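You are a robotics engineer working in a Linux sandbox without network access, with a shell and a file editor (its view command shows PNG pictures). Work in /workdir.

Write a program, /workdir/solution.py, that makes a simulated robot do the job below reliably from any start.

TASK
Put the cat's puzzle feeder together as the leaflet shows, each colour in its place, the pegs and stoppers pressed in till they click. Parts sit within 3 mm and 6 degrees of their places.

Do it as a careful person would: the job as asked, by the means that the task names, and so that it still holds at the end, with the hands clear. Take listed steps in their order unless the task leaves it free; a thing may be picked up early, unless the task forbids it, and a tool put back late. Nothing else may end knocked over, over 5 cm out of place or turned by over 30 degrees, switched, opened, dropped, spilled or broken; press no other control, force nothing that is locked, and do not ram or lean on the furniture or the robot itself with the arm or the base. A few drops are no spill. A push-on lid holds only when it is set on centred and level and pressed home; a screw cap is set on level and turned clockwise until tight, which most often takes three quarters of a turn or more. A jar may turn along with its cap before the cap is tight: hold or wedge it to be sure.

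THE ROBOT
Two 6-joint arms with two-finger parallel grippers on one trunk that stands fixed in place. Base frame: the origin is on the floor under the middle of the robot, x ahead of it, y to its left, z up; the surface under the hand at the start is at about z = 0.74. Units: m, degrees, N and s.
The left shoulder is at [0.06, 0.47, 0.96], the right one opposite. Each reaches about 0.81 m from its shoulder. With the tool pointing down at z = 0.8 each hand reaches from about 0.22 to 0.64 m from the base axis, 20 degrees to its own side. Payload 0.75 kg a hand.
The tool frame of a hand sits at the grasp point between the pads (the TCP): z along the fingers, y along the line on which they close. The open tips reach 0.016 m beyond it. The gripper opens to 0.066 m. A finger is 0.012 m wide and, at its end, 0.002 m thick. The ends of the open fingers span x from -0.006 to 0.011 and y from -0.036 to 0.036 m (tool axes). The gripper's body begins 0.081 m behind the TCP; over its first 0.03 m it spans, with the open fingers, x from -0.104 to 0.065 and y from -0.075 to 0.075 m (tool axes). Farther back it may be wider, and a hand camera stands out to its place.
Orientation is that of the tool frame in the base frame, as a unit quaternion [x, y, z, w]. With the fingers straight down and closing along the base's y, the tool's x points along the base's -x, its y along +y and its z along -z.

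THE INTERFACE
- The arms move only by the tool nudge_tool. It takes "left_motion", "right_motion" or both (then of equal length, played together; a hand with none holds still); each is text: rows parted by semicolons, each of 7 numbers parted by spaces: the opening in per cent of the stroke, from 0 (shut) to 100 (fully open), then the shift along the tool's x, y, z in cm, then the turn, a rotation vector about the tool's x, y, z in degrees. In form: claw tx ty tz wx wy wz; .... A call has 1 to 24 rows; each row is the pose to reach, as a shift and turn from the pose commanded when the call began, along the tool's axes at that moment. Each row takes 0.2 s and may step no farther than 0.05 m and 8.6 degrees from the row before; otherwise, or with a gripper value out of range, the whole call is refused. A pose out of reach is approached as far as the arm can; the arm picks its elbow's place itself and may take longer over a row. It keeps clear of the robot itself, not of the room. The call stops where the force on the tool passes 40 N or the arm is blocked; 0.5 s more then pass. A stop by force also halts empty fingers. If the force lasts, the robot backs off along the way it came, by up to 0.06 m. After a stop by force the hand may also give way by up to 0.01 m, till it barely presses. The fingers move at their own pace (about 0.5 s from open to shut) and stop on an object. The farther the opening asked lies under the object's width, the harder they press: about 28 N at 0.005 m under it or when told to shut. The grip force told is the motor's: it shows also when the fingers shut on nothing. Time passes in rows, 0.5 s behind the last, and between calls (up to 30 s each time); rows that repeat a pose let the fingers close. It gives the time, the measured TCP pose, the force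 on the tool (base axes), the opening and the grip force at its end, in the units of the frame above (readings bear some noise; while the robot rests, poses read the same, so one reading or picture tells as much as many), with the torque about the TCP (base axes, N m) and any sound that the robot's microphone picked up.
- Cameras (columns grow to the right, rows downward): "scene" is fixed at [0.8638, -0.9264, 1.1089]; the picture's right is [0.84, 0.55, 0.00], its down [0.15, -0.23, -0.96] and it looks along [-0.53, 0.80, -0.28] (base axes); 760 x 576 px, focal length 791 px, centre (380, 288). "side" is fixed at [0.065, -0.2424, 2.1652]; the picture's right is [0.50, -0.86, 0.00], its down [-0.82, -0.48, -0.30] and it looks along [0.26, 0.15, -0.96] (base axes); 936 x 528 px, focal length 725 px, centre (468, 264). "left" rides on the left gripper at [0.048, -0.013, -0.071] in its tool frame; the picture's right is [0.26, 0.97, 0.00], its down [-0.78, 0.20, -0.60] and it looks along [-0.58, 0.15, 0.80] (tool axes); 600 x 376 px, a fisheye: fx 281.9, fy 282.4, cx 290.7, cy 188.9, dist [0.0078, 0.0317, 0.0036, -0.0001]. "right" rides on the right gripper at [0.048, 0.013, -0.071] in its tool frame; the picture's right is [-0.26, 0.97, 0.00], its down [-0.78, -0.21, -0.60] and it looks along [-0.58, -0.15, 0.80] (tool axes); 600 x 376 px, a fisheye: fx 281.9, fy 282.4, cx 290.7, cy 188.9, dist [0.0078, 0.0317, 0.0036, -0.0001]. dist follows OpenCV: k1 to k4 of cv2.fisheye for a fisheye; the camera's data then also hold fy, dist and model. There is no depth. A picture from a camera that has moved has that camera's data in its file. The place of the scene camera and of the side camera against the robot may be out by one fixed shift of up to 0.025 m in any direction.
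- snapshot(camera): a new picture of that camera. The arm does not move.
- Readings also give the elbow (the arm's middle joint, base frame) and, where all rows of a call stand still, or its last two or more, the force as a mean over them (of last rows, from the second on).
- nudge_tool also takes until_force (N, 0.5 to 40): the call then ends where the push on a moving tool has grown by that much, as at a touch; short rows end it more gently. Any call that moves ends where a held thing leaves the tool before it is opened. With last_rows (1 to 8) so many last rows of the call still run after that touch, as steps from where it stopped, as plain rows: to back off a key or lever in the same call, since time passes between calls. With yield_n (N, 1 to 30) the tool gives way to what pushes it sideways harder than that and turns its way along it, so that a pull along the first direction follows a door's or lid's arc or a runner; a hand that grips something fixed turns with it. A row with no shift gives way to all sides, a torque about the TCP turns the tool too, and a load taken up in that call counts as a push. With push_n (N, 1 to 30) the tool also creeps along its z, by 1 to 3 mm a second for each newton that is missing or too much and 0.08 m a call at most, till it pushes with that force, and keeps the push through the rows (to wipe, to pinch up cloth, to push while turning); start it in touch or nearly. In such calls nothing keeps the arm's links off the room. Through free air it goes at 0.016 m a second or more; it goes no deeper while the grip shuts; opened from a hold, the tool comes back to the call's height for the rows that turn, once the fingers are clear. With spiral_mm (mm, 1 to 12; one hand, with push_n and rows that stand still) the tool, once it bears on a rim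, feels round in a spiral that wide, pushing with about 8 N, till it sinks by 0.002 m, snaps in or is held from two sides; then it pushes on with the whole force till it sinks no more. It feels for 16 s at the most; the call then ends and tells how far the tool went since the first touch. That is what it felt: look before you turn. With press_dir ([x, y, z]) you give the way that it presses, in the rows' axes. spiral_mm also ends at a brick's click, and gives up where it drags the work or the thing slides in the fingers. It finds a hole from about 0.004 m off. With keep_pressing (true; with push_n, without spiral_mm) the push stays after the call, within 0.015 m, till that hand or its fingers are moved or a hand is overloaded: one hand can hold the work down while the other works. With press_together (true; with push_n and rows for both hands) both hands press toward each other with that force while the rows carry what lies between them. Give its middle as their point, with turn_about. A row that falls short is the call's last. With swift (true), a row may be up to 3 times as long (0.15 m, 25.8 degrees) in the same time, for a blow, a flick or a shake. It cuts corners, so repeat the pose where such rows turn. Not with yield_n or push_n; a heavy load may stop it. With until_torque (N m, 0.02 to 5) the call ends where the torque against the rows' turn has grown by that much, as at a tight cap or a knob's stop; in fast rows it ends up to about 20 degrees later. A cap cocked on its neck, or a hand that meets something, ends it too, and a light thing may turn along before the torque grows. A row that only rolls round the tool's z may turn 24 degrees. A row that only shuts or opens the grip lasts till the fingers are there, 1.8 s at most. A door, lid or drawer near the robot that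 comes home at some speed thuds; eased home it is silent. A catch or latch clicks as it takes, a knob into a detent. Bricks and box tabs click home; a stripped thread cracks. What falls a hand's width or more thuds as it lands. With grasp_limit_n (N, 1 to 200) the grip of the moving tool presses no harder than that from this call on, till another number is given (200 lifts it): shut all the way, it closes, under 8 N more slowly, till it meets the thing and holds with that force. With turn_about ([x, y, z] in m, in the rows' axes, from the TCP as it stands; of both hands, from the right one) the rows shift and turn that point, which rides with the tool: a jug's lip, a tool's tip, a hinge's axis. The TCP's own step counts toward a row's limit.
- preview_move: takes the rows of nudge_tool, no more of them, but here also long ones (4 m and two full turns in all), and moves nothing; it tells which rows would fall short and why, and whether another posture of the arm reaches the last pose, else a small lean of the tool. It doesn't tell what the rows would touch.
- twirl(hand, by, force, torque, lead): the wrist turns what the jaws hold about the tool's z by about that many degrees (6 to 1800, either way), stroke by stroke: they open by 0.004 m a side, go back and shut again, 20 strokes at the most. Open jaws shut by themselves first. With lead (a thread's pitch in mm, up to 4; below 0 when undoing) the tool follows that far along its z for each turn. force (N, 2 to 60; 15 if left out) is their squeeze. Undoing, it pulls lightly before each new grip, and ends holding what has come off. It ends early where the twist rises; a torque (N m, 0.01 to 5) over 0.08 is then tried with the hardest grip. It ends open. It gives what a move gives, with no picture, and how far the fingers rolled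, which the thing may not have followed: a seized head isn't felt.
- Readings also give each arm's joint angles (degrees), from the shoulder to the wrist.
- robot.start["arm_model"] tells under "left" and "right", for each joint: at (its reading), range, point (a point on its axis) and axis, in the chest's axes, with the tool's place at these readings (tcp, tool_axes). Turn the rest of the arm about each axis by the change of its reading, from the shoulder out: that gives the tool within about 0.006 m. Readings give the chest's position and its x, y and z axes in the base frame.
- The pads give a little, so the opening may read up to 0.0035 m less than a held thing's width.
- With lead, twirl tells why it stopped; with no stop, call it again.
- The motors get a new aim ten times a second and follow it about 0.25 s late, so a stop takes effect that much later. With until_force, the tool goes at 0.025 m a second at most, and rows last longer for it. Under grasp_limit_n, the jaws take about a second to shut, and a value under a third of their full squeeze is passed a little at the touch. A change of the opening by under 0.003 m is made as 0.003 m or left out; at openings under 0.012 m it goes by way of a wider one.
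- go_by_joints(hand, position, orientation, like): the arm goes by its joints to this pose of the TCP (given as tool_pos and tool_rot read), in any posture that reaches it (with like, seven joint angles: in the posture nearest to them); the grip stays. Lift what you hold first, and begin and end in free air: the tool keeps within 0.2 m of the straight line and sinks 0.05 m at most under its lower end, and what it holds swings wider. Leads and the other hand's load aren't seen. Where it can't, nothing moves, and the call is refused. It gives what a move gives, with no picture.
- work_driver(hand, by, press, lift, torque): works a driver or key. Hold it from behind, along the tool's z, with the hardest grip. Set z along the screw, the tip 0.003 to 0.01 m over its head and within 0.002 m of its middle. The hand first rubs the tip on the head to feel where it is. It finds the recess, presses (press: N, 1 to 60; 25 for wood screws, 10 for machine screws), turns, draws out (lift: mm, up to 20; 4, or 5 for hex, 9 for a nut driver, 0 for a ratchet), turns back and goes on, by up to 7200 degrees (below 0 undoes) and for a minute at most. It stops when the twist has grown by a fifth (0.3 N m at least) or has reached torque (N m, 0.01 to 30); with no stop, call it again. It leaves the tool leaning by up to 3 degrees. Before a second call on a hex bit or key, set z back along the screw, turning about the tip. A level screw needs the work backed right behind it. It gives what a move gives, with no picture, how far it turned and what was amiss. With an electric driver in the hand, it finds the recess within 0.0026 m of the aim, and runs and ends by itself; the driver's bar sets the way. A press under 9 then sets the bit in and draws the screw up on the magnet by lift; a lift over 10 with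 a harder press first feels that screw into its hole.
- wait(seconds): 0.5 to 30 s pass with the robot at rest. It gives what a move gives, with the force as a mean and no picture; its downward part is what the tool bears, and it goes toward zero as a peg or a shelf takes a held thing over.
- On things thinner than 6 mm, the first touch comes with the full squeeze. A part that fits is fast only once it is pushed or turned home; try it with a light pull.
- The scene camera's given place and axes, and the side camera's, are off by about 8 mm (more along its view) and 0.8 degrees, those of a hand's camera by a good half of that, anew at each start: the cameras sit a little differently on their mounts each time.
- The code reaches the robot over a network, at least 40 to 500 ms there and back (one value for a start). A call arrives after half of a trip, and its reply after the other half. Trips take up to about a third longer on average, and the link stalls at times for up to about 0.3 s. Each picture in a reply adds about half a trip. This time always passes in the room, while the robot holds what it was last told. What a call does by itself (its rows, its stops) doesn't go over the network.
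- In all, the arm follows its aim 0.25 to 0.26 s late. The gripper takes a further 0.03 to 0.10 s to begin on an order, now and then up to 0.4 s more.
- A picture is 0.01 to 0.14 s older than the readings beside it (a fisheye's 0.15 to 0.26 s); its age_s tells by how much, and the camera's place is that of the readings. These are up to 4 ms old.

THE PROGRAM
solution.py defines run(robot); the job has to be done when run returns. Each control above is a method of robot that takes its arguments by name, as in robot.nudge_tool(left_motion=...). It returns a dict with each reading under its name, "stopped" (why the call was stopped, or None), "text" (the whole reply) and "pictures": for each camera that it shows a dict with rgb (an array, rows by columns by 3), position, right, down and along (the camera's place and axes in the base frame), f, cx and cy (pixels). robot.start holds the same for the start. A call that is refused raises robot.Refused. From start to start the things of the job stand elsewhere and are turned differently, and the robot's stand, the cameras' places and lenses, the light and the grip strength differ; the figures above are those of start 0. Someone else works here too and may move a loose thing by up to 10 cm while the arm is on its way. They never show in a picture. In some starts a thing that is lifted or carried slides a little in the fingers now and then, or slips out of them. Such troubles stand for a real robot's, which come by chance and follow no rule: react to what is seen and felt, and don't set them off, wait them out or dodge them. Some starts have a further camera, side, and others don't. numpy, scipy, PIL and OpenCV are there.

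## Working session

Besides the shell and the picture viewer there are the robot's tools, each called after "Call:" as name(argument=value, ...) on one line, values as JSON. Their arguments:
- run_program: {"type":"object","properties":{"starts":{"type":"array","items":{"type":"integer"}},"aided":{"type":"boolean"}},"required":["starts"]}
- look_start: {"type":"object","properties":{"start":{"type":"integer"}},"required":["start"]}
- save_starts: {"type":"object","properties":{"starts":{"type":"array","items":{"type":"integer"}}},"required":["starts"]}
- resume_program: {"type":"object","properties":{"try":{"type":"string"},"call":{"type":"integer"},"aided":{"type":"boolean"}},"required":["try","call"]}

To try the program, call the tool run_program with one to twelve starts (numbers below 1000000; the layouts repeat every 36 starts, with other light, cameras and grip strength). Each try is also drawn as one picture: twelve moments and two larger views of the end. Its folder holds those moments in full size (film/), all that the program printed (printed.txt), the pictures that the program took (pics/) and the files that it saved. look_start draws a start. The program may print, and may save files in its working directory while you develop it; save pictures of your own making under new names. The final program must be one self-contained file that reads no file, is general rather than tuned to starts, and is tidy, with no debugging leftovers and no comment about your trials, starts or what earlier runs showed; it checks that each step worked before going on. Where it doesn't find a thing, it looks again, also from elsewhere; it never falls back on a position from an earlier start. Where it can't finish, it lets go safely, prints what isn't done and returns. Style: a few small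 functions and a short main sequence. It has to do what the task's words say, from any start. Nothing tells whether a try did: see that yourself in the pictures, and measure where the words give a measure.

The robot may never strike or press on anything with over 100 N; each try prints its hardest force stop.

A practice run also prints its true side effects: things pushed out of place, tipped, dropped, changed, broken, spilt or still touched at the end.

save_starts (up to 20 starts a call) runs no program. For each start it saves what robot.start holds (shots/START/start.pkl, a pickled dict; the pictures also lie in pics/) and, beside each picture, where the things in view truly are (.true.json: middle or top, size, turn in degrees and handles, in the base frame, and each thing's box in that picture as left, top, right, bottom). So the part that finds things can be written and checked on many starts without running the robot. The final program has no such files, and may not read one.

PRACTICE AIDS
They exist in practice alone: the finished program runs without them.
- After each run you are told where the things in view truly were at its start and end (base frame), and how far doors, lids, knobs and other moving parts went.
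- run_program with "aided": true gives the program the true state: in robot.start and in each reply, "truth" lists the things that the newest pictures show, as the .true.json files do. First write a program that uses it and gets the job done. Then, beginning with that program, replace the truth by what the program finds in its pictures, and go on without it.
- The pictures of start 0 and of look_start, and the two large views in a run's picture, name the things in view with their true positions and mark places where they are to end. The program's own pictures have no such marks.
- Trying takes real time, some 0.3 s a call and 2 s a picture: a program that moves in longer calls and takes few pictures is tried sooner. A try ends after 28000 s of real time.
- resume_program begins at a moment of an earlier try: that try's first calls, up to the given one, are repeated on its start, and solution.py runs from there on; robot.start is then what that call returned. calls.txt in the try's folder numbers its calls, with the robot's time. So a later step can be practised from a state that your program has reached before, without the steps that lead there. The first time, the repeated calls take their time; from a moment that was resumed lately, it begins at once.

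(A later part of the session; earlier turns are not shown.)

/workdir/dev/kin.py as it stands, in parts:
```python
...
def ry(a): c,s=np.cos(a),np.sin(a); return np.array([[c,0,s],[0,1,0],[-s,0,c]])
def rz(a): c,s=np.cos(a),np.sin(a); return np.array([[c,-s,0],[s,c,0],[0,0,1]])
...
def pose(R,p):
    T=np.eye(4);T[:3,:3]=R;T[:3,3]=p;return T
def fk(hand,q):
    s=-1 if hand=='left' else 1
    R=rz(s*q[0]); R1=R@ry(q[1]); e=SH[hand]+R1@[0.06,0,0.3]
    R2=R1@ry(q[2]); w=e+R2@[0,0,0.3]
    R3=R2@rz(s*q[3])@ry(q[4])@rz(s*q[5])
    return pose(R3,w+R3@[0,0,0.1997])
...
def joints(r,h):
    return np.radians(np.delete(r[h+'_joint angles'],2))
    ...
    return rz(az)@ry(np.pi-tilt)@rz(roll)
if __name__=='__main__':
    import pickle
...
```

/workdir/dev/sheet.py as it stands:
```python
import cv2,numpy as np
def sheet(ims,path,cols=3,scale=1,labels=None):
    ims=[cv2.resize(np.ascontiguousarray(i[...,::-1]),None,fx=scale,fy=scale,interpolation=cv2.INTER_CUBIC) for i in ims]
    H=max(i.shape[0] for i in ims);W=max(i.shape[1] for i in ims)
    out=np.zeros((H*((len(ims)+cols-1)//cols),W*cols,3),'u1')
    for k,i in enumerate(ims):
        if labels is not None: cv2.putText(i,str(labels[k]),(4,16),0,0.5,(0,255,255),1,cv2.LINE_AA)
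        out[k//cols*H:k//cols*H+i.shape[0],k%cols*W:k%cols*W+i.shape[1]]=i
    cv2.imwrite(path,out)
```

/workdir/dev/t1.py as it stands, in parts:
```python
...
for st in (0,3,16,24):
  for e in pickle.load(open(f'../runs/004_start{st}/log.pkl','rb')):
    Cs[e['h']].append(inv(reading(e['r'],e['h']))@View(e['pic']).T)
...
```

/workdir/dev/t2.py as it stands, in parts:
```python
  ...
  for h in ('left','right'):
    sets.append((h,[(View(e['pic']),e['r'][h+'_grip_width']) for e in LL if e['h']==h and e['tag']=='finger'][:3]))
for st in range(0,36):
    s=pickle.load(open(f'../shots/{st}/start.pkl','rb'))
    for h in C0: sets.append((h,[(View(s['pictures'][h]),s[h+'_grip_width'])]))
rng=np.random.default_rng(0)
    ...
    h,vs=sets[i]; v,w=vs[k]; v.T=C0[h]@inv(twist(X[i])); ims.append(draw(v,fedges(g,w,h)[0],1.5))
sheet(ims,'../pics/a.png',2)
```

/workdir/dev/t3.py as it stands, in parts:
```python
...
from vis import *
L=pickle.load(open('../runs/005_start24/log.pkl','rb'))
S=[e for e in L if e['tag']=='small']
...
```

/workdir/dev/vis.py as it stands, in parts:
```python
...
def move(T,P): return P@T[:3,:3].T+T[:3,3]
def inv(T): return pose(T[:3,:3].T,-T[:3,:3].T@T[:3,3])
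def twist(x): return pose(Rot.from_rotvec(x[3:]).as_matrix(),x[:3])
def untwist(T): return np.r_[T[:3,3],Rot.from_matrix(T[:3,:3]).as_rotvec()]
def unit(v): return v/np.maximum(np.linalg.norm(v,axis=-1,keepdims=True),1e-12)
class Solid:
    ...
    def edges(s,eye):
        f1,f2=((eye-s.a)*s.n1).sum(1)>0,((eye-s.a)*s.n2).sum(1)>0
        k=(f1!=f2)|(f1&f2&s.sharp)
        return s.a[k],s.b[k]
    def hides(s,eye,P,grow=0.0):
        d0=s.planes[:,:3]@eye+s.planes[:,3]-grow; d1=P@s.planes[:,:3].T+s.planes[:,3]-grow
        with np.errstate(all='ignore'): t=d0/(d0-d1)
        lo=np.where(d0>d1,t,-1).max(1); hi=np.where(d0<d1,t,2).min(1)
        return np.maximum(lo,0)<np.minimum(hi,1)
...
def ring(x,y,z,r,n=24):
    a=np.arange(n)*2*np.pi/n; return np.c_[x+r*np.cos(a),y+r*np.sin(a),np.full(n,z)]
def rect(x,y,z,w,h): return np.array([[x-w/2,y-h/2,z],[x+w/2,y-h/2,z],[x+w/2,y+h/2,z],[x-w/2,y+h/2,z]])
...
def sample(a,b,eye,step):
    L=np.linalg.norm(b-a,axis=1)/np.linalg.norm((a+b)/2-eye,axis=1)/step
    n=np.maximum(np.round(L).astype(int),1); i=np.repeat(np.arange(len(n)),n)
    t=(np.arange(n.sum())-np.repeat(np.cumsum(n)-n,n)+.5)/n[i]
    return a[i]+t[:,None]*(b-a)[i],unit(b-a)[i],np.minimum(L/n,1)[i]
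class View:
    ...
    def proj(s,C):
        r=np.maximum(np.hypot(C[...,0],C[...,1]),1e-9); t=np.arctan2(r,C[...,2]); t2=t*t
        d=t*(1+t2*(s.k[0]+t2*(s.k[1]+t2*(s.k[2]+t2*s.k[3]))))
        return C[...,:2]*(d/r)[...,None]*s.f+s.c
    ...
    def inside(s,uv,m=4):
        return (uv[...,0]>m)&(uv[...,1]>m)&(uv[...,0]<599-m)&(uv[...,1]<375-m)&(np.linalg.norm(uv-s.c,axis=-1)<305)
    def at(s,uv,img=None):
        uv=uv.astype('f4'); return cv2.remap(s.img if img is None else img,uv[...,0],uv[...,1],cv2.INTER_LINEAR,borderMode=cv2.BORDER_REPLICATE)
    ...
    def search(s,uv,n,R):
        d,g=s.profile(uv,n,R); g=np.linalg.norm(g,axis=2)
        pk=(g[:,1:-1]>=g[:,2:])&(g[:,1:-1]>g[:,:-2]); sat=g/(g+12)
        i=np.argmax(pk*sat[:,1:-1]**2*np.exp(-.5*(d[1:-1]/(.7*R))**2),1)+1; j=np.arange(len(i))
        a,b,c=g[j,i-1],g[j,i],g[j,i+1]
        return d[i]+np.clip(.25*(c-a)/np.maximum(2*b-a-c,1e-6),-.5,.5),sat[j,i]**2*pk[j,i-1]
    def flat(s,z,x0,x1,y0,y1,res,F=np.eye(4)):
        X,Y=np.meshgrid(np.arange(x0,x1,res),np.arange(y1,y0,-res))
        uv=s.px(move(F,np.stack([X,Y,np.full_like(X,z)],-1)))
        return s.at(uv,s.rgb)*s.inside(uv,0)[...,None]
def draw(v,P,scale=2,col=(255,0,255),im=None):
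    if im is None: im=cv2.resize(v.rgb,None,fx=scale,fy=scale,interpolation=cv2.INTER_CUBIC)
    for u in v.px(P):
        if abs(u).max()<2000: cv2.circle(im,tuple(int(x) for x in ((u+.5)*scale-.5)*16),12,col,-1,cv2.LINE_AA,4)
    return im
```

View /workdir/pics/a.png

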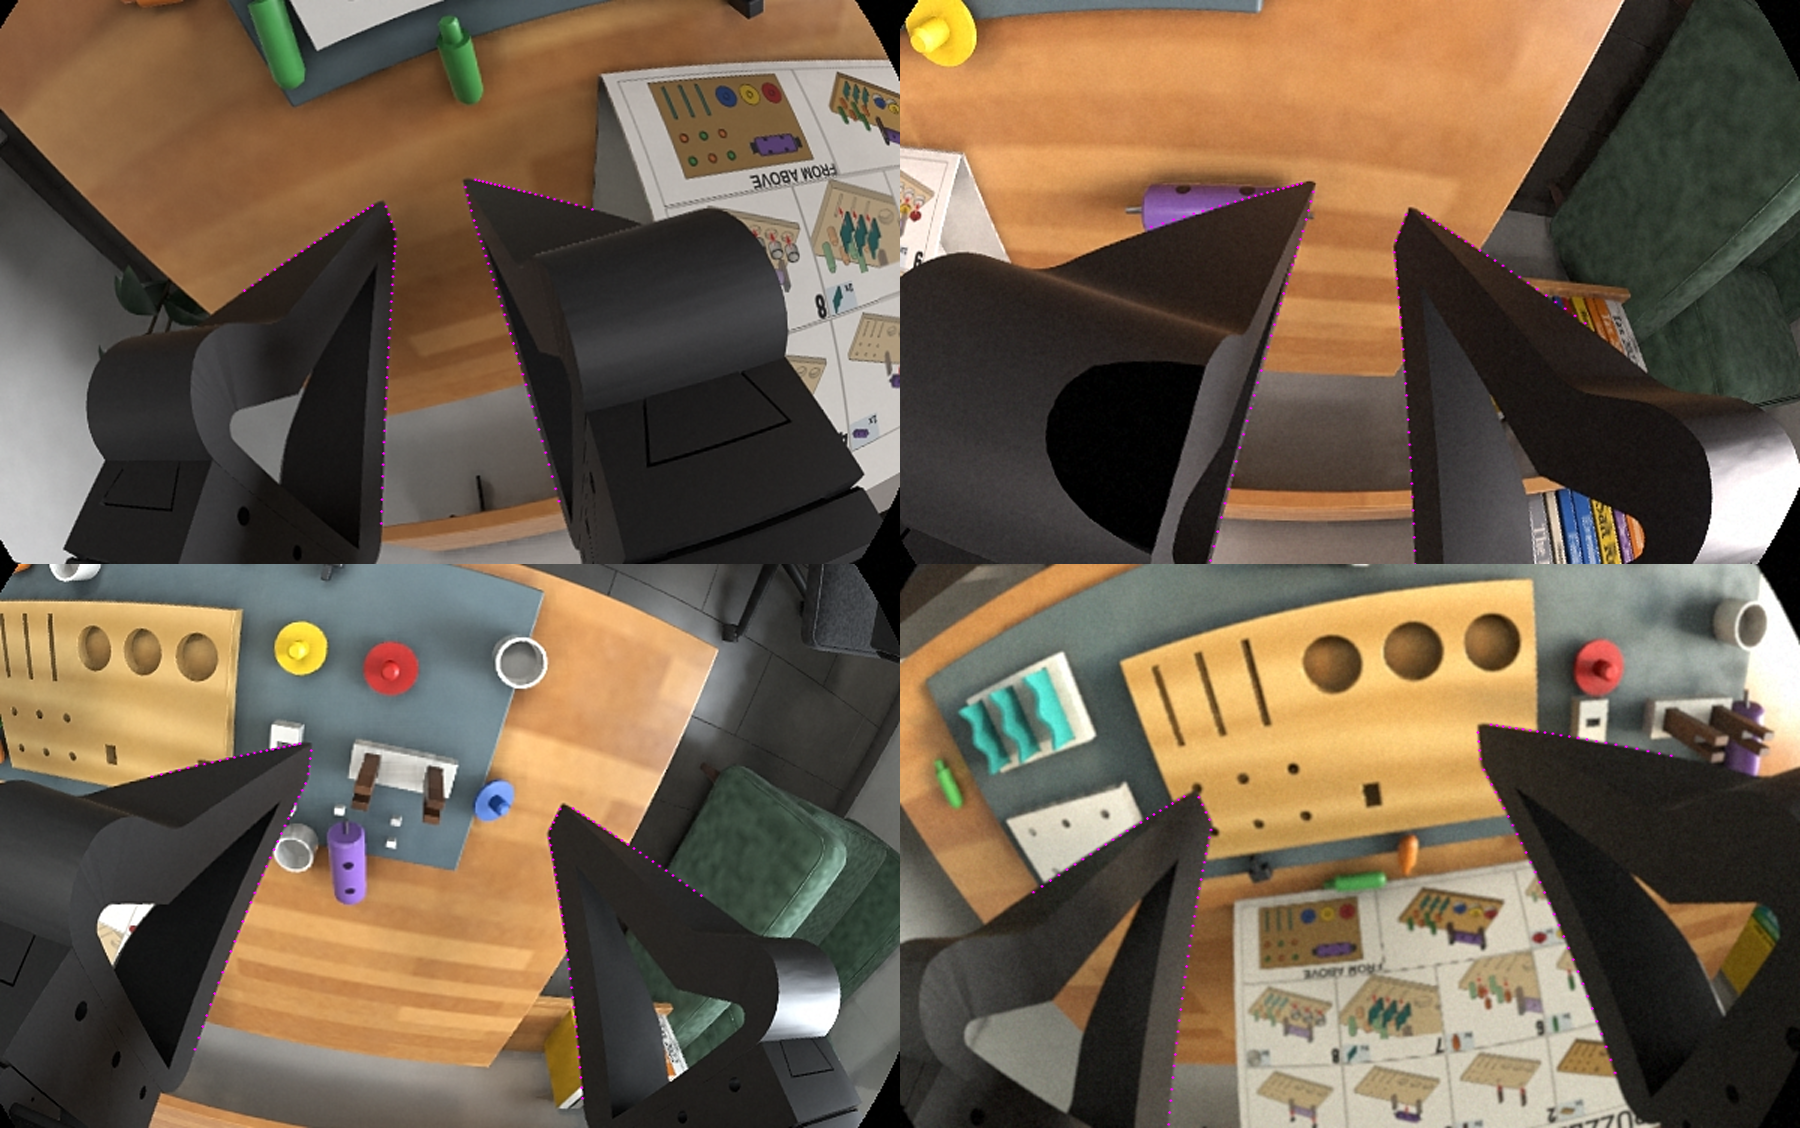

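```bash
cd /workdir/dev; cat >> vis.py <<'E'
C0={'left':pose(Rot.from_quat([0.24892,0.19166,-0.57908,-0.75231]).as_matrix(),[.048,-.013,-.071]),'right':pose(Rot.from_quat([0.19166,0.24892,-0.75231,-0.57908]).as_matrix(),[.048,.013,-.071])}
def fedges(w):
    P=[];D=[]
    for s in(-1,1):
        y=s*w/2
        for a,b,n in [((-.0013,y,.0155),(.0084,y,.0155),4),((-.0013,y,.0155),(-.025,y+s*.0065,-.05),30),((.0084,y+s*.0023,.0155),(.0165,y+s*.02,-.025),22)]:
            a,b=np.array(a),np.array(b); t=(np.arange(n)+.7)/(n+.4); P.append(a+t[:,None]*(b-a)); D.append(np.tile(unit(b-a),(n,1)))
    return np.vstack(P),np.vstack(D)
def look(v,T,P,D,R):
    uv=v.proj(move(T,P)); t=unit(v.proj(move(T,P+1e-4*D))-uv); n=t[:,::-1]*[1,-1]
    d,w=v.search(uv,n,R); return uv+n*d[:,None],n,w*v.inside(uv)
def strength(v,blur):
    gx=cv2.Sobel(v.img,-1,1,0)/4; gy=cv2.Sobel(v.img,-1,0,1)/4; m2=(gx**2+gy**2).sum(2); k=1/(np.sqrt(m2)+15)**2
    return cv2.GaussianBlur(np.dstack([(gx*gx).sum(2)*k,2*(gx*gy).sum(2)*k,(gy*gy).sum(2)*k]),(0,0),blur)*(1+blur)/2
def coarse(v,T,P,D,sig,steps=((1,4),(.5,2.5),(.25,1.5),(.1,1)),n=1500,rng=np.random.default_rng(0)):
    "T: points to camera; twist applied in the points' frame"
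    uv=v.proj(move(T,P)); t=unit(v.proj(move(T,P+1e-4*D))-uv); q=np.c_[t[:,1]**2,-t[:,0]*t[:,1],t[:,0]**2]-.25*np.array([1,0,1]); best=np.zeros((1,6))
    for sc,blur in steps:
        S=strength(v,blur); c=best[rng.integers(len(best),size=n)]+sc*rng.normal(size=(n,6))*sig; c[:len(best)]=best
        U=v.proj(move(T,P+c[:,None,:3]+np.cross(c[:,None,3:],P)))
        score=((v.at(U,S)*q).sum(2)*v.inside(U)).mean(1)-.001*((c/sig)**2).sum(1); best=c[np.argsort(-score)[:8]]
    return best[0]
def refine(v,T,x,pts,sig,Rs=(5,3,2,2)):
    for R in Rs:
        P,D=pts(T@twist(x)); q,n,wt=look(v,T@twist(x),P,D,R)
        f=lambda x:((v.proj(move(T@twist(x),P))-q)*n).sum(1)
        for it in range(3):
            r=f(x); J=np.array([(f(x+1e-6*e)-r)/1e-6 for e in np.eye(6)]).T; w=wt/(1+(r/(R/4))**2)
            H=J.T@(J*w[:,None])+np.diag(1/sig**2); x=x-np.linalg.solve(H,J.T@(r*w)+x/sig**2)
    return x,np.mean((abs(r)<1)*(wt>.15)),H
def mount(v,h,w):
    P,D=fedges(w); sig=np.array([.004,.004,.005,.005,.005,.005]); T=inv(C0[h])
    x=coarse(v,T,P,D,sig); x,good,_=refine(v,T,x,lambda T:(P,D),sig,(6,4,3,2)); return inv(T@twist(x)),good
def fingers(w):
    out=[]
    for s in(-1,1):
        f=lambda pts: Solid([(x,s*(w/2+y),z) for x,y,z in pts])
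        out.append(f([(-.0013,0,.0155),(.0084,0,.0155),(-.0013,.0023,.0155),(.0084,.0023,.0155),(-.027,.007,-.056),(-.027,.02,-.056),(.022,.0055,-.04),(.0205,.0285,-.044),(0,.03,-.06)]))
        out.append(f([(.024+.0115*np.cos(a),y,-.0545+.0115*np.sin(a)) for a in np.arange(12)*np.pi/6 for y in(.005,.031)]))
        out.append(f([(x,y,z) for x in(-.027,.026) for y in(.005,.032) for z in(-.06,-.085)]))
    return out
def shown(eye,P,solids,grow=0.001):
    k=np.ones(len(P),bool)
    for s in solids: k&=~s.hides(eye,P,grow)
    return k
E
cat > t4.py <<'E'
import pickle,json
from vis import *
from sheet import *
L=pickle.load(open('../runs/005_start24/log.pkl','rb')); ims=[]
for i,j in((4,4),(4,6),(0,0),(0,1)):
    e=L[i]; v=View(e['pic']); h=e['h']; M,good=mount(v,h,.0659); print(good)
    e=L[j]; v=View(e['pic']); v.T=M; w=e['r'][h+'_grip_width']
    P=np.vstack([sample(*s.edges(M[:3,3]),M[:3,3],.02)[0] for s in fingers(w)]); P=P[shown(M[:3,3],P,fingers(w),-.0003)]
    ims.append(draw(v,P,1.3))
sheet(ims,'../pics/a.png',2)
E
python3 t4.py
```

```text
1.0
1.0
0.9553571428571429
0.9375
```

View /workdir/pics/a.png

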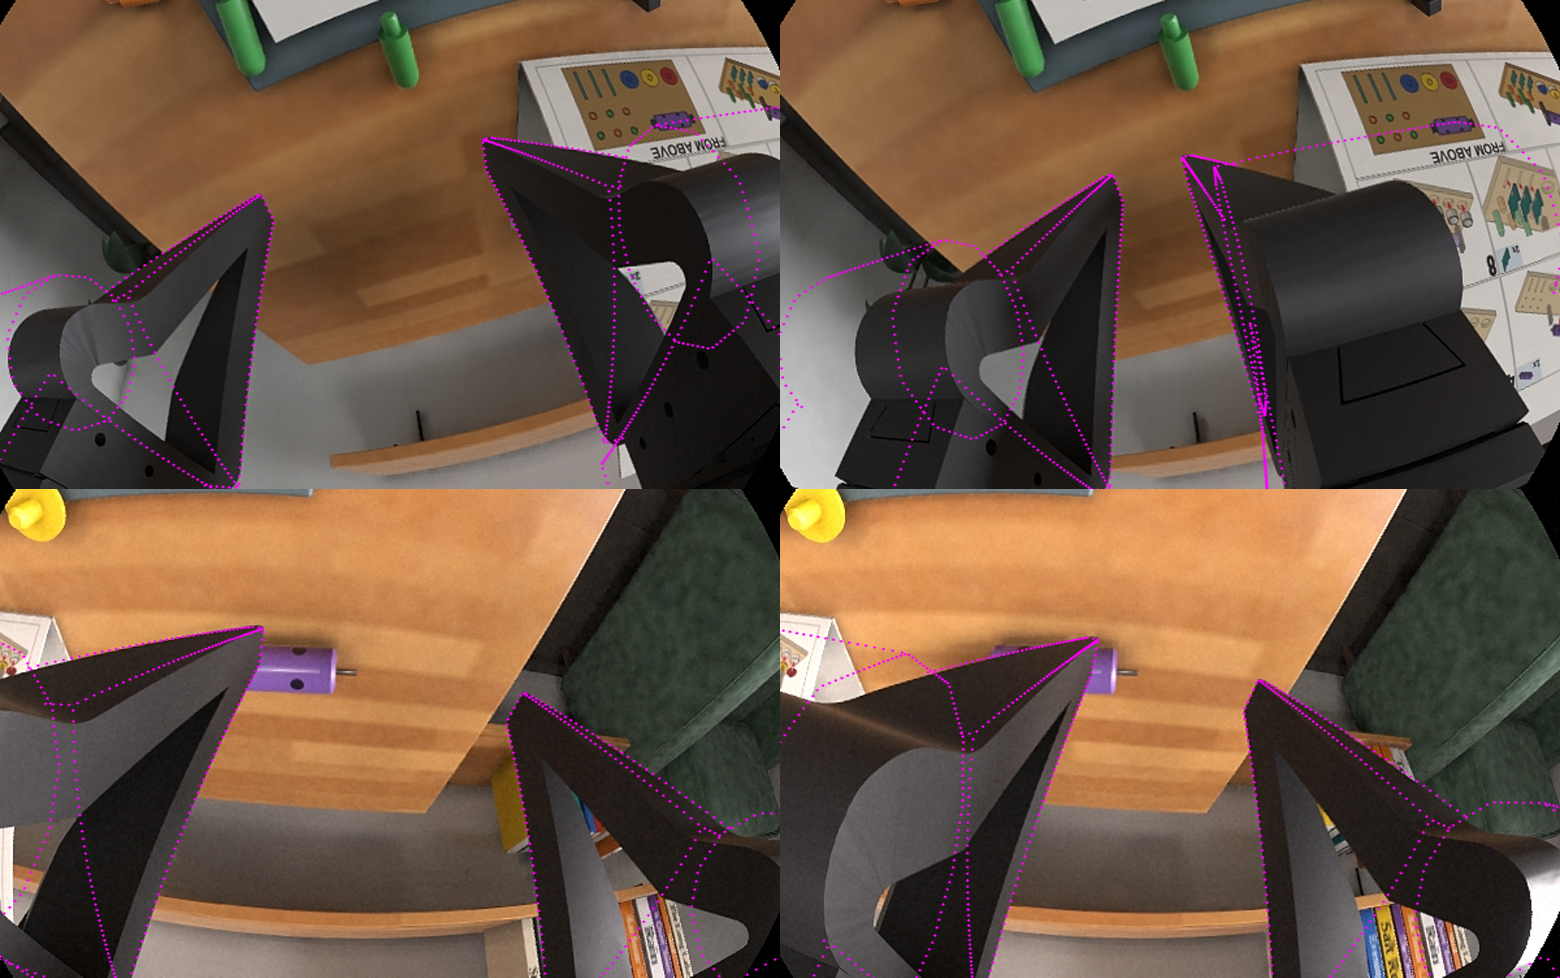

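```bash
cd /workdir/dev; sed -i 's/(.024+.0115\*np.cos(a),y,-.0545+.0115\*np.sin(a))/(.0205+.0095*np.cos(a),y,-.054+.0095*np.sin(a))/; s/for y in(.005,.031)/for y in(.006,.029)/; s/(.022,.0055,-.04),(.0205,.0285,-.044)/(.0195,.0055,-.04),(.0205,.0285,-.044)/; s/for x in(-.027,.026) for y in(.005,.032)/for x in(-.027,.022) for y in(.006,.030)/' vis.py
cat > t5.py <<'E'
import pickle,json,glob
from vis import *
from sheet import *
def truth(st):
    T={}
    for f in glob.glob(f'../shots/{st%36}/pics/*.true.json'):
        for t in json.load(open(f))['things']: T[(t['name'],tuple(t['centre']))]=t
    return list(T.values())
def basepose(st):
    b=[t for t in truth(st) if 'base' in t['name']][0]; return pose(rz(np.radians(b['yaw'])),[*b['centre'][:2],.774])
names='pu1 pu2 pv pw ph gu0 gdu gv0 gv1 gr wu0 wdu wv wr su0 sdu sv sw sh'.split()
g0=np.array([-.137,-.0165,.06,.015,.023,.044,.044,.026,.07,.0055,-.1255,.061,-.055,.0228,.056,.0375,-.052,.007,.071])
def loops(g):
    pu1,pu2,pv,pw,ph,gu0,gdu,gv0,gv1,gr,wu0,wdu,wv,wr,su0,sdu,sv,sw,sh=g
    return [rect(0,0,0,.32,.2),rect(pu1,pv,0,pw,ph),rect(pu2,pv,0,pw,ph)]+[ring(gu0+i*gdu,v,0,gr,16) for i in range(3) for v in(gv0,gv1)]+[ring(wu0+i*wdu,wv,0,wr,32) for i in range(3)]+[rect(su0+i*sdu,sv,0,sw,sh) for i in range(3)]
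def segs(L): return np.vstack(L),np.vstack([np.roll(l,-1,0) for l in L])
a,b=segs(loops(g0)); n=np.maximum(np.round(np.linalg.norm(b-a,axis=1)/.004).astype(int),1); I=np.repeat(np.arange(len(n)),n); tt=(np.arange(n.sum())-np.repeat(np.cumsum(n)-n,n)+.5)/n[I]
def bpts(g):
    a,b=segs(loops(g)); return a[I]+tt[:,None]*(b-a)[I],unit(b-a)[I]
if __name__=='__main__':
    D=[]
    for run,st in [(4,0),(4,3),(4,16),(4,24)]+[(5,s) for s in (3,8,17,24,25,33)]:
        L=pickle.load(open(f'../runs/{run:03d}_start{st}/log.pkl','rb')); s=pickle.load(open(f'../shots/{st}/start.pkl','rb'))
        M={h:mount(View(s['pictures'][h]),h,.0659)[0] for h in C0}; B=basepose(st); last={}
        for i,e in enumerate(L):
            if e['pic'] is None or e.get('tag') in('finger','look'): continue
            if run==4 and (i in(0,11,14,15,16,17,18,19,20,21,22) or (i>=22 and st in(0,16))): continue
            h=e['h']; v=View(e['pic']); Tr=v.T@inv(C0[h]); Tc=Tr@M[h]; F=fingers(e['r'][h+'_grip_width'])
            def pts(T,g=g0):
                P,Dd=bpts(g); k=shown(M[h][:3,3],move(M[h]@T,P),F)&v.inside(v.proj(move(T,P)))&(move(T,P)[:,2]>0); return P[k],Dd[k],k
            # twist about the camera
            if run==5 and h in last: Tc=Tr@last[h]@M[h]
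            T=inv(Tc)@B
            P,Dd,_=pts(T); Pc=move(T,P)
            if len(P)<60: continue
            x=coarse(v,np.eye(4),Pc,Dd@T[:3,:3].T,np.array([.008,.008,.008,.04,.04,.04])*(.3 if h in last and run==5 else 1),steps=((1,8),(.5,5),(.3,3),(.15,2),(.07,1.5)),n=1200)
            T=twist(x)@T
            x,good,H=refine(v,T,np.zeros(6),lambda T:pts(T)[:2],np.array([.01]*3+[.05]*3),(8,5,3,2))
            T=T@twist(x); Tt=B@inv(T)@inv(M[h])
            if good>.5: last[h]=inv(Tr)@Tt
            D.append(dict(run=run,st=st,i=i,h=h,e=e,T=T,M=M[h],B=B,Tr=Tr,good=good))
        print(run,st,' '.join('%d:%.2f'%(d['i'],d['good']) for d in D if d['st']==st and d['run']==run),flush=True)
    pickle.dump(D,open('D.pkl','wb'))
E
time python3 t5.py
```

```text
4 0 1:0.92 2:0.81 3:0.85 4:0.41 5:0.77 6:0.71 7:0.87 8:0.88 9:0.91 10:0.82 12:1.00 13:0.99
4 3 1:0.95 2:0.80 3:0.76 4:0.42 5:0.76 6:0.86 7:0.88 8:0.88 9:0.83 10:0.79 12:0.98 23:0.88 24:0.81 25:0.83 26:0.75 27:0.89 28:0.86 29:0.95
4 16 1:0.85 2:0.80 3:0.58 4:0.51 5:0.74 6:0.77 7:0.82 8:0.87 9:0.88 10:0.81 12:0.98 13:0.92
4 24 1:0.89 2:0.87 3:0.61 4:0.71 5:0.78 6:0.75 7:0.88 8:0.84 9:0.89 10:0.81 12:1.00 23:0.76 24:0.44 25:0.91 26:0.44 27:0.93 28:0.91 29:0.89
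5 3 11:0.76 13:0.75 17:0.74 21:0.77 25:0.75 29:0.70 33:0.74 37:0.75 41:0.74 45:0.74 49:0.71 53:0.74 57:0.77 61:0.74 65:0.69 69:0.72
5 8 11:0.74 13:0.75 17:0.74 21:0.73 25:0.76 29:0.80 33:0.78 37:0.75 41:0.72 45:0.72 49:0.73 53:0.73 57:0.80 61:0.76 65:0.75 69:0.76
5 17 11:0.57 13:0.53 17:0.65 21:0.55 25:0.62 29:0.63 33:0.63 37:0.66 41:0.70 45:0.66 49:0.63 53:0.70 57:0.68 61:0.66 65:0.62 69:0.64
5 24 11:0.80 13:0.79 17:0.71 21:0.71 25:0.68 29:0.71 33:0.74 37:0.68 41:0.76 45:0.79 49:0.82 53:0.83 57:0.81 61:0.76 65:0.78 69:0.69
5 25 11:0.74 13:0.75 17:0.77 21:0.75 25:0.74 29:0.71 33:0.75 37:0.70 41:0.72 45:0.68 49:0.72 53:0.73 57:0.78 61:0.72 65:0.77 69:0.73
5 33 11:0.64 13:0.63 17:0.61 21:0.65 25:0.64 29:0.63 33:0.63 37:0.65 41:0.62 45:0.60 49:0.64 53:0.65 57:0.66 61:0.64 65:0.63 69:0.67
real	0m54.436s
user	0m53.893s
sys	0m1.921s
```

```bash
cd /workdir/dev; cat > t6.py <<'E'
from t5 import *
np.set_printoptions(linewidth=200,precision=2,suppress=True)
D=pickle.load(open('D.pkl','rb')); D=[d for d in D if d['good']>.5]; g=g0.copy()
for d in D: d['v']=View(d['e']['pic']); d['F']=fingers(d['e']['r'][d['h']+'_grip_width'])
for R in (4,3,2,2):
    Hs=np.eye(len(g))*1e4; bs=np.zeros(len(g)); st=[]
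    P,Dd=bpts(g); dP=np.array([(bpts(g+1e-6*e)[0]-P)/1e-6 for e in np.eye(len(g))])
    for d in D:
        v,T,M=d['v'],d['T'],d['M']; k=shown(M[:3,3],move(M@T,P),d['F'])&v.inside(v.proj(move(T,P)))
        q,n,wt=look(v,T,P[k],Dd[k],R); f=lambda T,P:((v.proj(move(T,P))-q)*n).sum(1); r=f(T,P[k])
        Jx=np.array([(f(T@twist(1e-6*e),P[k])-r)/1e-6 for e in np.eye(6)]).T; Jg=np.array([(f(T,P[k]+1e-6*x[k])-r)/1e-6 for x in dP]).T
        w=wt/(1+(r/(R/4))**2); A=Jx.T@(Jx*w[:,None])+np.eye(6); Bm=Jx.T@(Jg*w[:,None]); bx=-Jx.T@(r*w); Ai=np.linalg.inv(A)
        s=1 if d['run']==4 else .2
        Hs+=s*(Jg.T@(Jg*w[:,None])-Bm.T@Ai@Bm); bs+=s*(-Jg.T@(r*w)-Bm.T@Ai@bx); st.append((Ai,Bm,bx)); d['good']=np.mean((abs(r)<1)*(wt>.15)); d['med']=np.median(abs(r))
    dg=np.linalg.solve(Hs,bs); g+=dg
    for d,(Ai,Bm,bx) in zip(D,st): d['T']=d['T']@twist(Ai@(bx-Bm@dg))
    print(np.mean([d['good'] for d in D]),np.median([d['med'] for d in D]))
print(dict(zip(names,(g*1000).round(2).tolist())))
for d in D:
    del d['v'],d['F']; d['Tt']=d['B']@inv(d['T'])@inv(d['M'])
pickle.dump(D,open('D2.pkl','wb'))
for d in D:
    if d['st']==3 and d['run']==4 or d['st']==24:
        print(d['st'],d['h'][0],d['i'],'%.2f'%d['good'],(d['Tt']-d['Tr'])[:3,3]*1000,np.degrees(Rot.from_matrix(d['Tt'][:3,:3]@d['Tr'][:3,:3].T).as_rotvec()),np.degrees(ik(d['h'],d['Tt'])-ik(d['h'],d['Tr'])) if ik(d['h'],d['Tt']) is not None and ik(d['h'],d['Tr']) is not None else '',np.degrees(joints(d['e']['r'],d['h'])).round(0))
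E
python3 t6.py
```

```text
0.7497709163876793 0.41118920221925936
0.9369553473877442 0.14670282602309115
0.938905487441367 0.14517186209559174
0.9387203151454543 0.14157675579189982
{'pu1': -134.93, 'pu2': -15.02, 'pv': 59.96, 'pw': 14.35, 'ph': 22.2, 'gu0': 44.95, 'gdu': 44.0, 'gv0': 23.98, 'gv1': 70.02, 'gr': 5.08, 'wu0': -125.0, 'wdu': 60.96, 'wv': -54.12, 'wr': 22.67, 'su0': 55.91, 'sdu': 38.0, 'sv': -52.04, 'sw': 6.7, 'sh': 70.73}
3 r 1 1.00 [ 0.19  2.18 -0.43] [ 0.06 -1.03 -1.69] [ 0.45 -0.07  0.19 -0.73 -0.78  2.31] [52. 26. 78.  0. 79. 52.]
3 r 2 1.00 [-0.15  3.36 -0.01] [ 0.45 -0.68 -1.51] [ 0.43  0.07 -0.04 -0.57 -0.63  2.25] [49. 36. 77. -5. 60. 32.]
3 r 3 1.00 [-0.72  3.97  0.07] [ 0.73 -0.1  -1.21] [ 0.43  0.1  -0.03 -0.29 -0.62  1.94] [38. 36. 86.  1. 35. -2.]
3 r 5 0.92 [-1.53  3.1   0.36] [ 0.41 -0.42 -1.5 ] [ 0.45 -0.05  0.08 -0.44 -0.56  2.17] [55. 42. 72. -1. 58.  6.]
3 r 6 1.00 [ 0.5   2.75 -0.8 ] [ 0.05 -0.9  -1.42] [ 0.44  0.09  0.01 -0.68 -0.74  2.25] [46. 32. 91.  0. 58. 46.]
3 r 7 1.00 [ 0.89  2.49 -0.13] [-0.53 -0.75 -1.53] [ 0.49  0.32 -0.55 -0.94  0.06  2.44] [ 43.  34.  82.   0.  65. 132.]
3 r 8 0.99 [-0.19  2.32 -0.15] [-0.1  -0.64 -1.52] [ 0.41  0.03 -0.02 -0.53 -0.39  2.17] [ 43.  34.  82.  -0.  65. -47.]
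3 r 9 0.99 [0.09 3.34 0.53] [ 0.92  0.05 -1.11] [ 0.27  0.16 -0.24 -0.16 -0.32  1.74] [  43.   23.  103.  -14.   28. -166.]
3 r 10 1.00 [-0.43  2.19 -0.85] [-0.43 -1.07 -1.69] [ 0.46 -0.12  0.31 -0.64 -0.73  2.29] [44. 46. 56.  2. 90. 14.]
3 r 12 1.00 [ 2.26  0.89 -0.65] [-0.35 -0.84 -1.74] [ 0.39  0.08  0.04 -0.66 -0.76  2.4 ] [ 21.  -4. 118.  -0.  68.  21.]
3 l 23 0.95 [ 2.38  8.49 -0.17] [1.68 1.56 2.25] [-1.07  0.37 -0.56  0.49  2.45  0.9 ] [57. 29. 97.  0. 55. 27.]
3 l 24 0.98 [ 2.29  8.34 -1.79] [1.34 1.73 2.19] [-0.88  0.54 -0.84  0.47  2.45  1.04] [52. 38. 76. -2. 58. 13.]
3 l 25 1.00 [ 3.81  8.21 -4.21] [0.91 2.2  2.12] [-0.81  0.67 -1.28  0.81  2.85  0.75] [47. 42. 74. -7. 31. 12.]
3 l 26 0.89 [ 5.32  8.54 -4.56] [1.32 1.9  2.15] [-0.93  0.62 -0.98  0.72  2.55  0.77] [58. 42. 71. -6. 39. 12.]
3 l 27 1.00 [ 2.28  7.94 -1.57] [1.47 1.93 2.14] [-0.89  0.76 -1.27  0.57  2.89  0.96] [ 52.  37.  73.  -3.  62. -77.]
3 l 28 1.00 [ 2.59  8.26 -1.31] [1.42 1.75 2.09] [-0.9   0.63 -1.06  0.45  2.67  0.94] [ 52.  37.  73.  -2.  62. 102.]
3 l 29 1.00 [ 2.34  7.68 -0.32] [1.48 1.82 1.95] [-1.05  0.71 -1.03  0.56  2.61  0.77] [52. 26. 78. -0. 78. 52.]
24 r 1 0.99 [-0.67 -0.23 -2.84] [-0.16  0.44 -4.6 ] [-0.09  0.27  0.13  0.32 -0.02  4.44] [52. 24. 78.  0. 78. 51.]
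24 r 2 1.00 [ 0.21 -1.2  -2.66] [ 0.42  0.72 -4.79] [-0.2   0.41 -0.24  0.31  0.36  4.48] [49. 36. 78. -6. 59. 32.]
24 r 3 0.98 [ 0.37 -1.89 -1.85] [ 1.42  1.54 -4.52] [-0.26  0.16  0.03  0.42  0.11  4.38] [38. 36. 86.  1. 35. -2.]
24 r 4 0.83 [ 3.11 -3.13 -4.7 ] [ 2.42  2.22 -3.73] [-0.63  0.49  0.03  1.69 -0.56  2.92] [ 47.  42.  80. -13.  21.  18.]
24 r 5 0.88 [ 0.1  -1.71 -3.06] [ 0.11  1.   -4.75] [-0.23  0.36 -0.09  0.36  0.28  4.41] [55. 42. 73. -1. 58.  5.]
24 r 6 0.98 [ 0.13 -1.22 -2.18] [-0.16  0.33 -4.91] [-0.25  0.3  -0.04  0.34  0.08  4.48] [46. 32. 91.  0. 58. 45.]
24 r 7 1.00 [ 0.09 -1.43 -1.78] [-0.2   0.51 -4.84] [-0.27  0.31 -0.16  0.37  0.35  4.41] [ 43.  34.  82.   0.  65. 132.]
24 r 8 1.00 [-0.86 -1.34 -1.64] [-0.11  0.64 -4.88] [-0.24  0.21 -0.02  0.51  0.35  4.41] [ 43.  34.  82.  -0.  65. -47.]
24 r 9 1.00 [ 0.9  -3.39 -2.65] [ 1.51  1.42 -4.59] [-0.31  0.23  0.03 -0.1   0.31  4.84] [  43.   23.  103.  -14.   28. -166.]
24 r 10 1.00 [-0.81 -0.2  -1.69] [-0.71  0.19 -4.54] [-0.14  0.28 -0.13  0.48  0.26  4.4 ] [44. 46. 56.  3. 89. 14.]
24 r 12 1.00 [-1.78  2.08  0.56] [ 0.24  0.31 -4.91] [ 0.18 -0.09 -0.01  0.5   0.28  4.89] [ 21.  -4. 118.   0.  68.  21.]
24 l 23 0.85 [ 3.73 -7.49 -3.07] [ 1.6  -5.32 -6.56] [ 2.55  0.79 -0.52 -6.78 -1.68  0.14] [57. 29. 97.  0. 55. 27.]
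24 l 25 1.00 [ -7.17 -14.34   1.9 ] [ 3.21 -5.69 -5.5 ] [ 2.49  0.3   0.08 -7.79 -1.71  0.84] [47. 42. 74. -8. 31. 12.]
24 l 27 1.00 [ 0.58 -7.19 -0.52] [ 2.56 -5.21 -5.18] [ 2.33  0.4  -0.18 -6.03 -1.34 -0.64] [ 52.  37.  73.  -2.  62. -77.]
24 l 28 1.00 [ 1.24 -7.14 -0.21] [ 3.15 -5.76 -5.13] [ 2.59  0.56 -0.48 -6.99 -0.99  0.01] [ 52.  37.  74.  -2.  62. 102.]
24 l 29 0.98 [ 4.48 -4.79 -1.24] [ 2.83 -5.77 -4.45] [ 2.6   0.43 -0.25 -6.53 -1.37 -0.24] [52. 26. 78.  0. 78. 52.]
24 r 11 0.98 [ 0.   -1.48 -2.31] [ 0.48  1.1  -4.81] [-0.2   0.28 -0.07  0.3   0.24  4.54] [46. 34. 87. -1. 48.  3.]
24 r 13 0.97 [ 0.05 -1.36 -2.5 ] [ 0.47  1.05 -4.84] [-0.2   0.33 -0.13  0.32  0.27  4.55] [46. 34. 87. -2. 48.  4.]
24 r 17 0.97 [ 0.1  -1.75 -2.55] [ 0.44  1.07 -4.84] [-0.25  0.32 -0.11  0.38  0.32  4.46] [48. 37. 82. -2. 51.  6.]
24 r 21 0.92 [ 0.3  -1.55 -2.36] [ 0.46  1.02 -4.84] [-0.25  0.33 -0.17  0.37  0.32  4.46] [47. 37. 84. -2. 50.  5.]
24 r 25 0.86 [ 0.28 -1.75 -2.21] [ 0.39  1.03 -4.85] [-0.26  0.31 -0.15  0.37  0.33  4.43] [46. 36. 87. -1. 47.  4.]
24 r 29 0.90 [ 0.04 -1.37 -2.36] [ 0.38  1.03 -4.87] [-0.21  0.32 -0.13  0.35  0.28  4.53] [46. 36. 86. -1. 49.  4.]
24 r 33 0.91 [ 0.   -1.45 -2.36] [ 0.37  1.   -4.86] [-0.21  0.31 -0.11  0.33  0.27  4.53] [47. 36. 86. -1. 50.  4.]
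24 r 37 0.97 [ 0.22 -1.77 -2.52] [ 0.4   1.08 -4.82] [-0.27  0.32 -0.11  0.4   0.3   4.41] [48. 36. 83. -2. 51.  6.]
24 r 41 0.91 [ 0.12 -1.62 -2.33] [ 0.35  1.03 -4.85] [-0.24  0.29 -0.07  0.36  0.23  4.48] [47. 35. 87. -0. 49.  4.]
24 r 45 0.99 [-0.17 -1.13 -2.34] [ 0.37  1.   -4.84] [-0.17  0.3  -0.09  0.32  0.23  4.56] [46. 33. 87. -0. 51.  2.]
24 r 49 0.99 [-0.19 -1.24 -2.27] [ 0.48  1.08 -4.83] [-0.21  0.28 -0.08  0.41  0.24  4.48] [45. 33. 87. -0. 50.  2.]
24 r 53 0.93 [ 0.02 -1.54 -2.37] [ 0.49  1.11 -4.84] [-0.25  0.3  -0.1   0.43  0.27  4.42] [45. 33. 89. -1. 48.  2.]
24 r 57 0.97 [-0.14 -1.56 -2.16] [ 0.47  1.05 -4.84] [-0.21  0.25 -0.03  0.32  0.24  4.54] [46. 33. 88. -1. 48.  3.]
24 r 61 1.00 [ 0.01 -1.47 -2.18] [ 0.52  1.02 -4.85] [-0.21  0.25 -0.03  0.31  0.18  4.56] [45. 36. 84. -1. 49.  2.]
24 r 65 1.00 [ 0.04 -1.56 -2.07] [ 0.53  1.01 -4.83] [-0.22  0.24 -0.04  0.33  0.2   4.51] [44. 36. 84. -1. 49.  1.]
24 r 69 0.88 [ 0.13 -1.57 -2.16] [ 0.48  1.04 -4.88] [-0.25  0.29 -0.11  0.38  0.27  4.49] [44. 36. 86. -1. 48.  1.]
```

```bash
cd /workdir/dev
cat > t7.py <<'E'
from t5 import *
from scipy.optimize import least_squares
np.set_printoptions(linewidth=200,precision=2,suppress=True)
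def torque(h,q):
    s=-1 if h=='left' else 1
    R1=rz(s*q[0])@ry(q[1]); e=R1@[.06,0,.3]; R2=R1@ry(q[2]); w=e+R2@[0,0,.3]; R3=R2@rz(s*q[3]); R4=R3@ry(q[4]); R5=R4@rz(s*q[5])
    g=np.array([0,0,-9.81]); ms=[(.8,R1@[.03,0,.2]),(.8,e+R2@[0,0,.16]),(.75,w+R5@[-.015,0,.085])]
    tq=lambda o,a,ms:sum(m*np.cross(p-o,g)@a for m,p in ms)
    return np.array([0,tq(0*e,R1[:,1],ms),tq(e,R1[:,1],ms[1:]),s*tq(w,R2[:,2],ms[2:]),tq(w,R3[:,1],ms[2:]),s*tq(w,R4[:,2],ms[2:])])
def true(h,Tr,q,c):
    t=torque(h,q); qq=q+c[:6]+np.r_[0,c[9:14]]*t
    T=fk(h,qq)@inv(fk(h,q))@Tr; T[:3,3]+=c[6:9]; return T
if __name__=='__main__':
  D=pickle.load(open('D2.pkl','rb')); cal={}
  for st in (0,3,16,24):
    for h in C0:
        S=[d for d in D if d['st']==st and d['h']==h and d['good']>.84 and (d['run']==4 or d['i']==11)]
        if not S: continue
        for flex in (1e-6,1):
            sig=np.r_[[.05]*6,[.001]*3,np.array([.003,.003,.02,.02,.05])*flex]
            def res(c): return np.array([untwist(inv(true(h,d['Tr'],joints(d['e']['r'],h),c))@d['Tt']) for d in S])
            s=least_squares(lambda c:np.r_[(res(c*sig)/[.0005,.0005,.0005,.002,.002,.002]).ravel(),c],np.zeros(14),loss='soft_l1'); c=s.x*sig; r=res(c)
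            print(st,h,len(S),np.degrees(c[:6]),c[6:9]*1e3,np.degrees(c[9:]),'rms',r[:,:3].std(0)*1e3,np.degrees(r[:,3:].std(0)))
        cal[st,h]=c
  pickle.dump(cal,open('cal.pkl','wb'))
  print(torque('right',np.radians([46,34,87,0,48,3])),torque('right',np.radians([21,-4,118,0,68,21])))
E
python3 t7.py
cat > t8.py <<'E'
from t7 import *
cal=pickle.load(open('cal.pkl','rb')); st=24
L=pickle.load(open(f'../runs/004_start{st}/log.pkl','rb')); s=pickle.load(open(f'../shots/{st}/start.pkl','rb'))
M={h:mount(View(s['pictures'][h]),h,.0659)[0] for h in C0}; B=basepose(st); ims=[]
for i,z,u0,v0 in((12,.016,.13,-.2),(18,.016,-.47,-.2)):
    e=L[i];h=e['h'];v=View(e['pic']); v.T=true(h,v.T@inv(C0[h]),joints(e['r'],h),cal[st,h])@M[h]
    im=v.flat(z-.022,u0,u0+.35,v0,v0+.37,.0004,B).astype('u1').copy()
    for k in np.arange(-.5,.5,.02):
        x=int((k-u0)/.0004); y=int((v0+.37-k)/.0004)
        cv2.line(im,(x,0),(x,8),(255,255,0)); cv2.putText(im,'%d'%round(k*100),(x-10,22),0,.4,(255,255,0)); cv2.line(im,(0,y),(8,y),(255,255,0)); cv2.putText(im,'%d'%round(k*100),(10,y+4),0,.4,(255,255,0))
    ims.append(im)
sheet(ims[::-1],'../pics/a.png',2)
E
python3 t8.py
```

```text
0 right 11 [ 0.38  0.14  0.05 -0.93 -3.29 -4.03] [-10.27   0.6    0.52] [ 0.  0.  0. -0.  0.] rms [0.28 0.52 1.17] [0.24 0.07 0.05]
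0 right 11 [ 0.42 -0.11  0.4  -0.9  -3.25 -3.99] [-9.79  0.55  0.2 ] [ 0.02 -0.09 -0.81 -0.24  0.08] rms [0.26 0.51 1.18] [0.23 0.07 0.05]
3 left 7 [-0.58  0.07  0.04  0.48  2.14  1.31] [ 4.1  -0.42  0.24] [ 0. -0.  0. -0.  0.] rms [0.29 0.34 0.23] [0.06 0.06 0.05]
3 left 7 [-0.6   0.19  0.08  0.5   2.19  1.29] [ 3.82 -0.3   0.35] [-0.01 -0.04 -0.47 -0.1  -0.08] rms [0.26 0.36 0.24] [0.05 0.06 0.04]
3 right 11 [ 0.56  0.01 -0.13 -0.62 -0.43  2.38] [ 0.64 -0.87 -0.91] [ 0. -0.  0. -0.  0.] rms [0.29 0.28 0.24] [0.07 0.14 0.06]
3 right 11 [ 0.56  0.09 -0.18 -0.6  -0.42  2.38] [ 0.56 -0.91 -0.75] [-0.01  0.01 -0.51 -0.16  0.03] rms [0.27 0.28 0.24] [0.06 0.14 0.06]
16 right 11 [ 0.16 -0.06 -0.33  1.31 -0.96  2.96] [-1.67 -5.68 -1.61] [-0.  0. -0. -0.  0.] rms [1.94 0.35 1.59] [0.29 0.56 0.59]
16 right 11 [ 0.15  0.06 -0.49  1.32 -0.98  2.95] [-1.93 -5.74 -1.54] [-0.01  0.03 -0.37  0.31 -0.19] rms [1.9  0.35 1.59] [0.29 0.56 0.59]
24 left 5 [ 2.09  0.82 -1.24 -6.5  -0.82 -0.72] [-4.17 -0.05 -1.47] [ 0.  0. -0. -0.  0.] rms [0.44 0.41 0.59] [0.14 0.15 0.09]
24 left 5 [ 2.01  1.36 -1.56 -6.42 -0.8  -0.81] [-5.02  0.1  -0.82] [-0.05  0.05 -1.36 -0.46  0.52] rms [0.48 0.38 0.46] [0.13 0.12 0.09]
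24 right 11 [-0.45  0.32 -0.17  0.43  0.3   4.19] [-1.5   1.15 -0.09] [ 0.  0. -0.  0.  0.] rms [0.43 0.67 0.64] [0.09 0.09 0.06]
24 right 11 [-0.45 -0.21  0.12  0.45  0.33  4.2 ] [-1.2   1.37 -0.45] [ 0.06 -0.07 -0.67 -0.09  0.23] rms [0.45 0.64 0.58] [0.07 0.06 0.06]
[0.   7.58 3.2  0.   0.23 0.  ] [ 0.    3.96  3.24  0.04  0.08 -0.  ]
```

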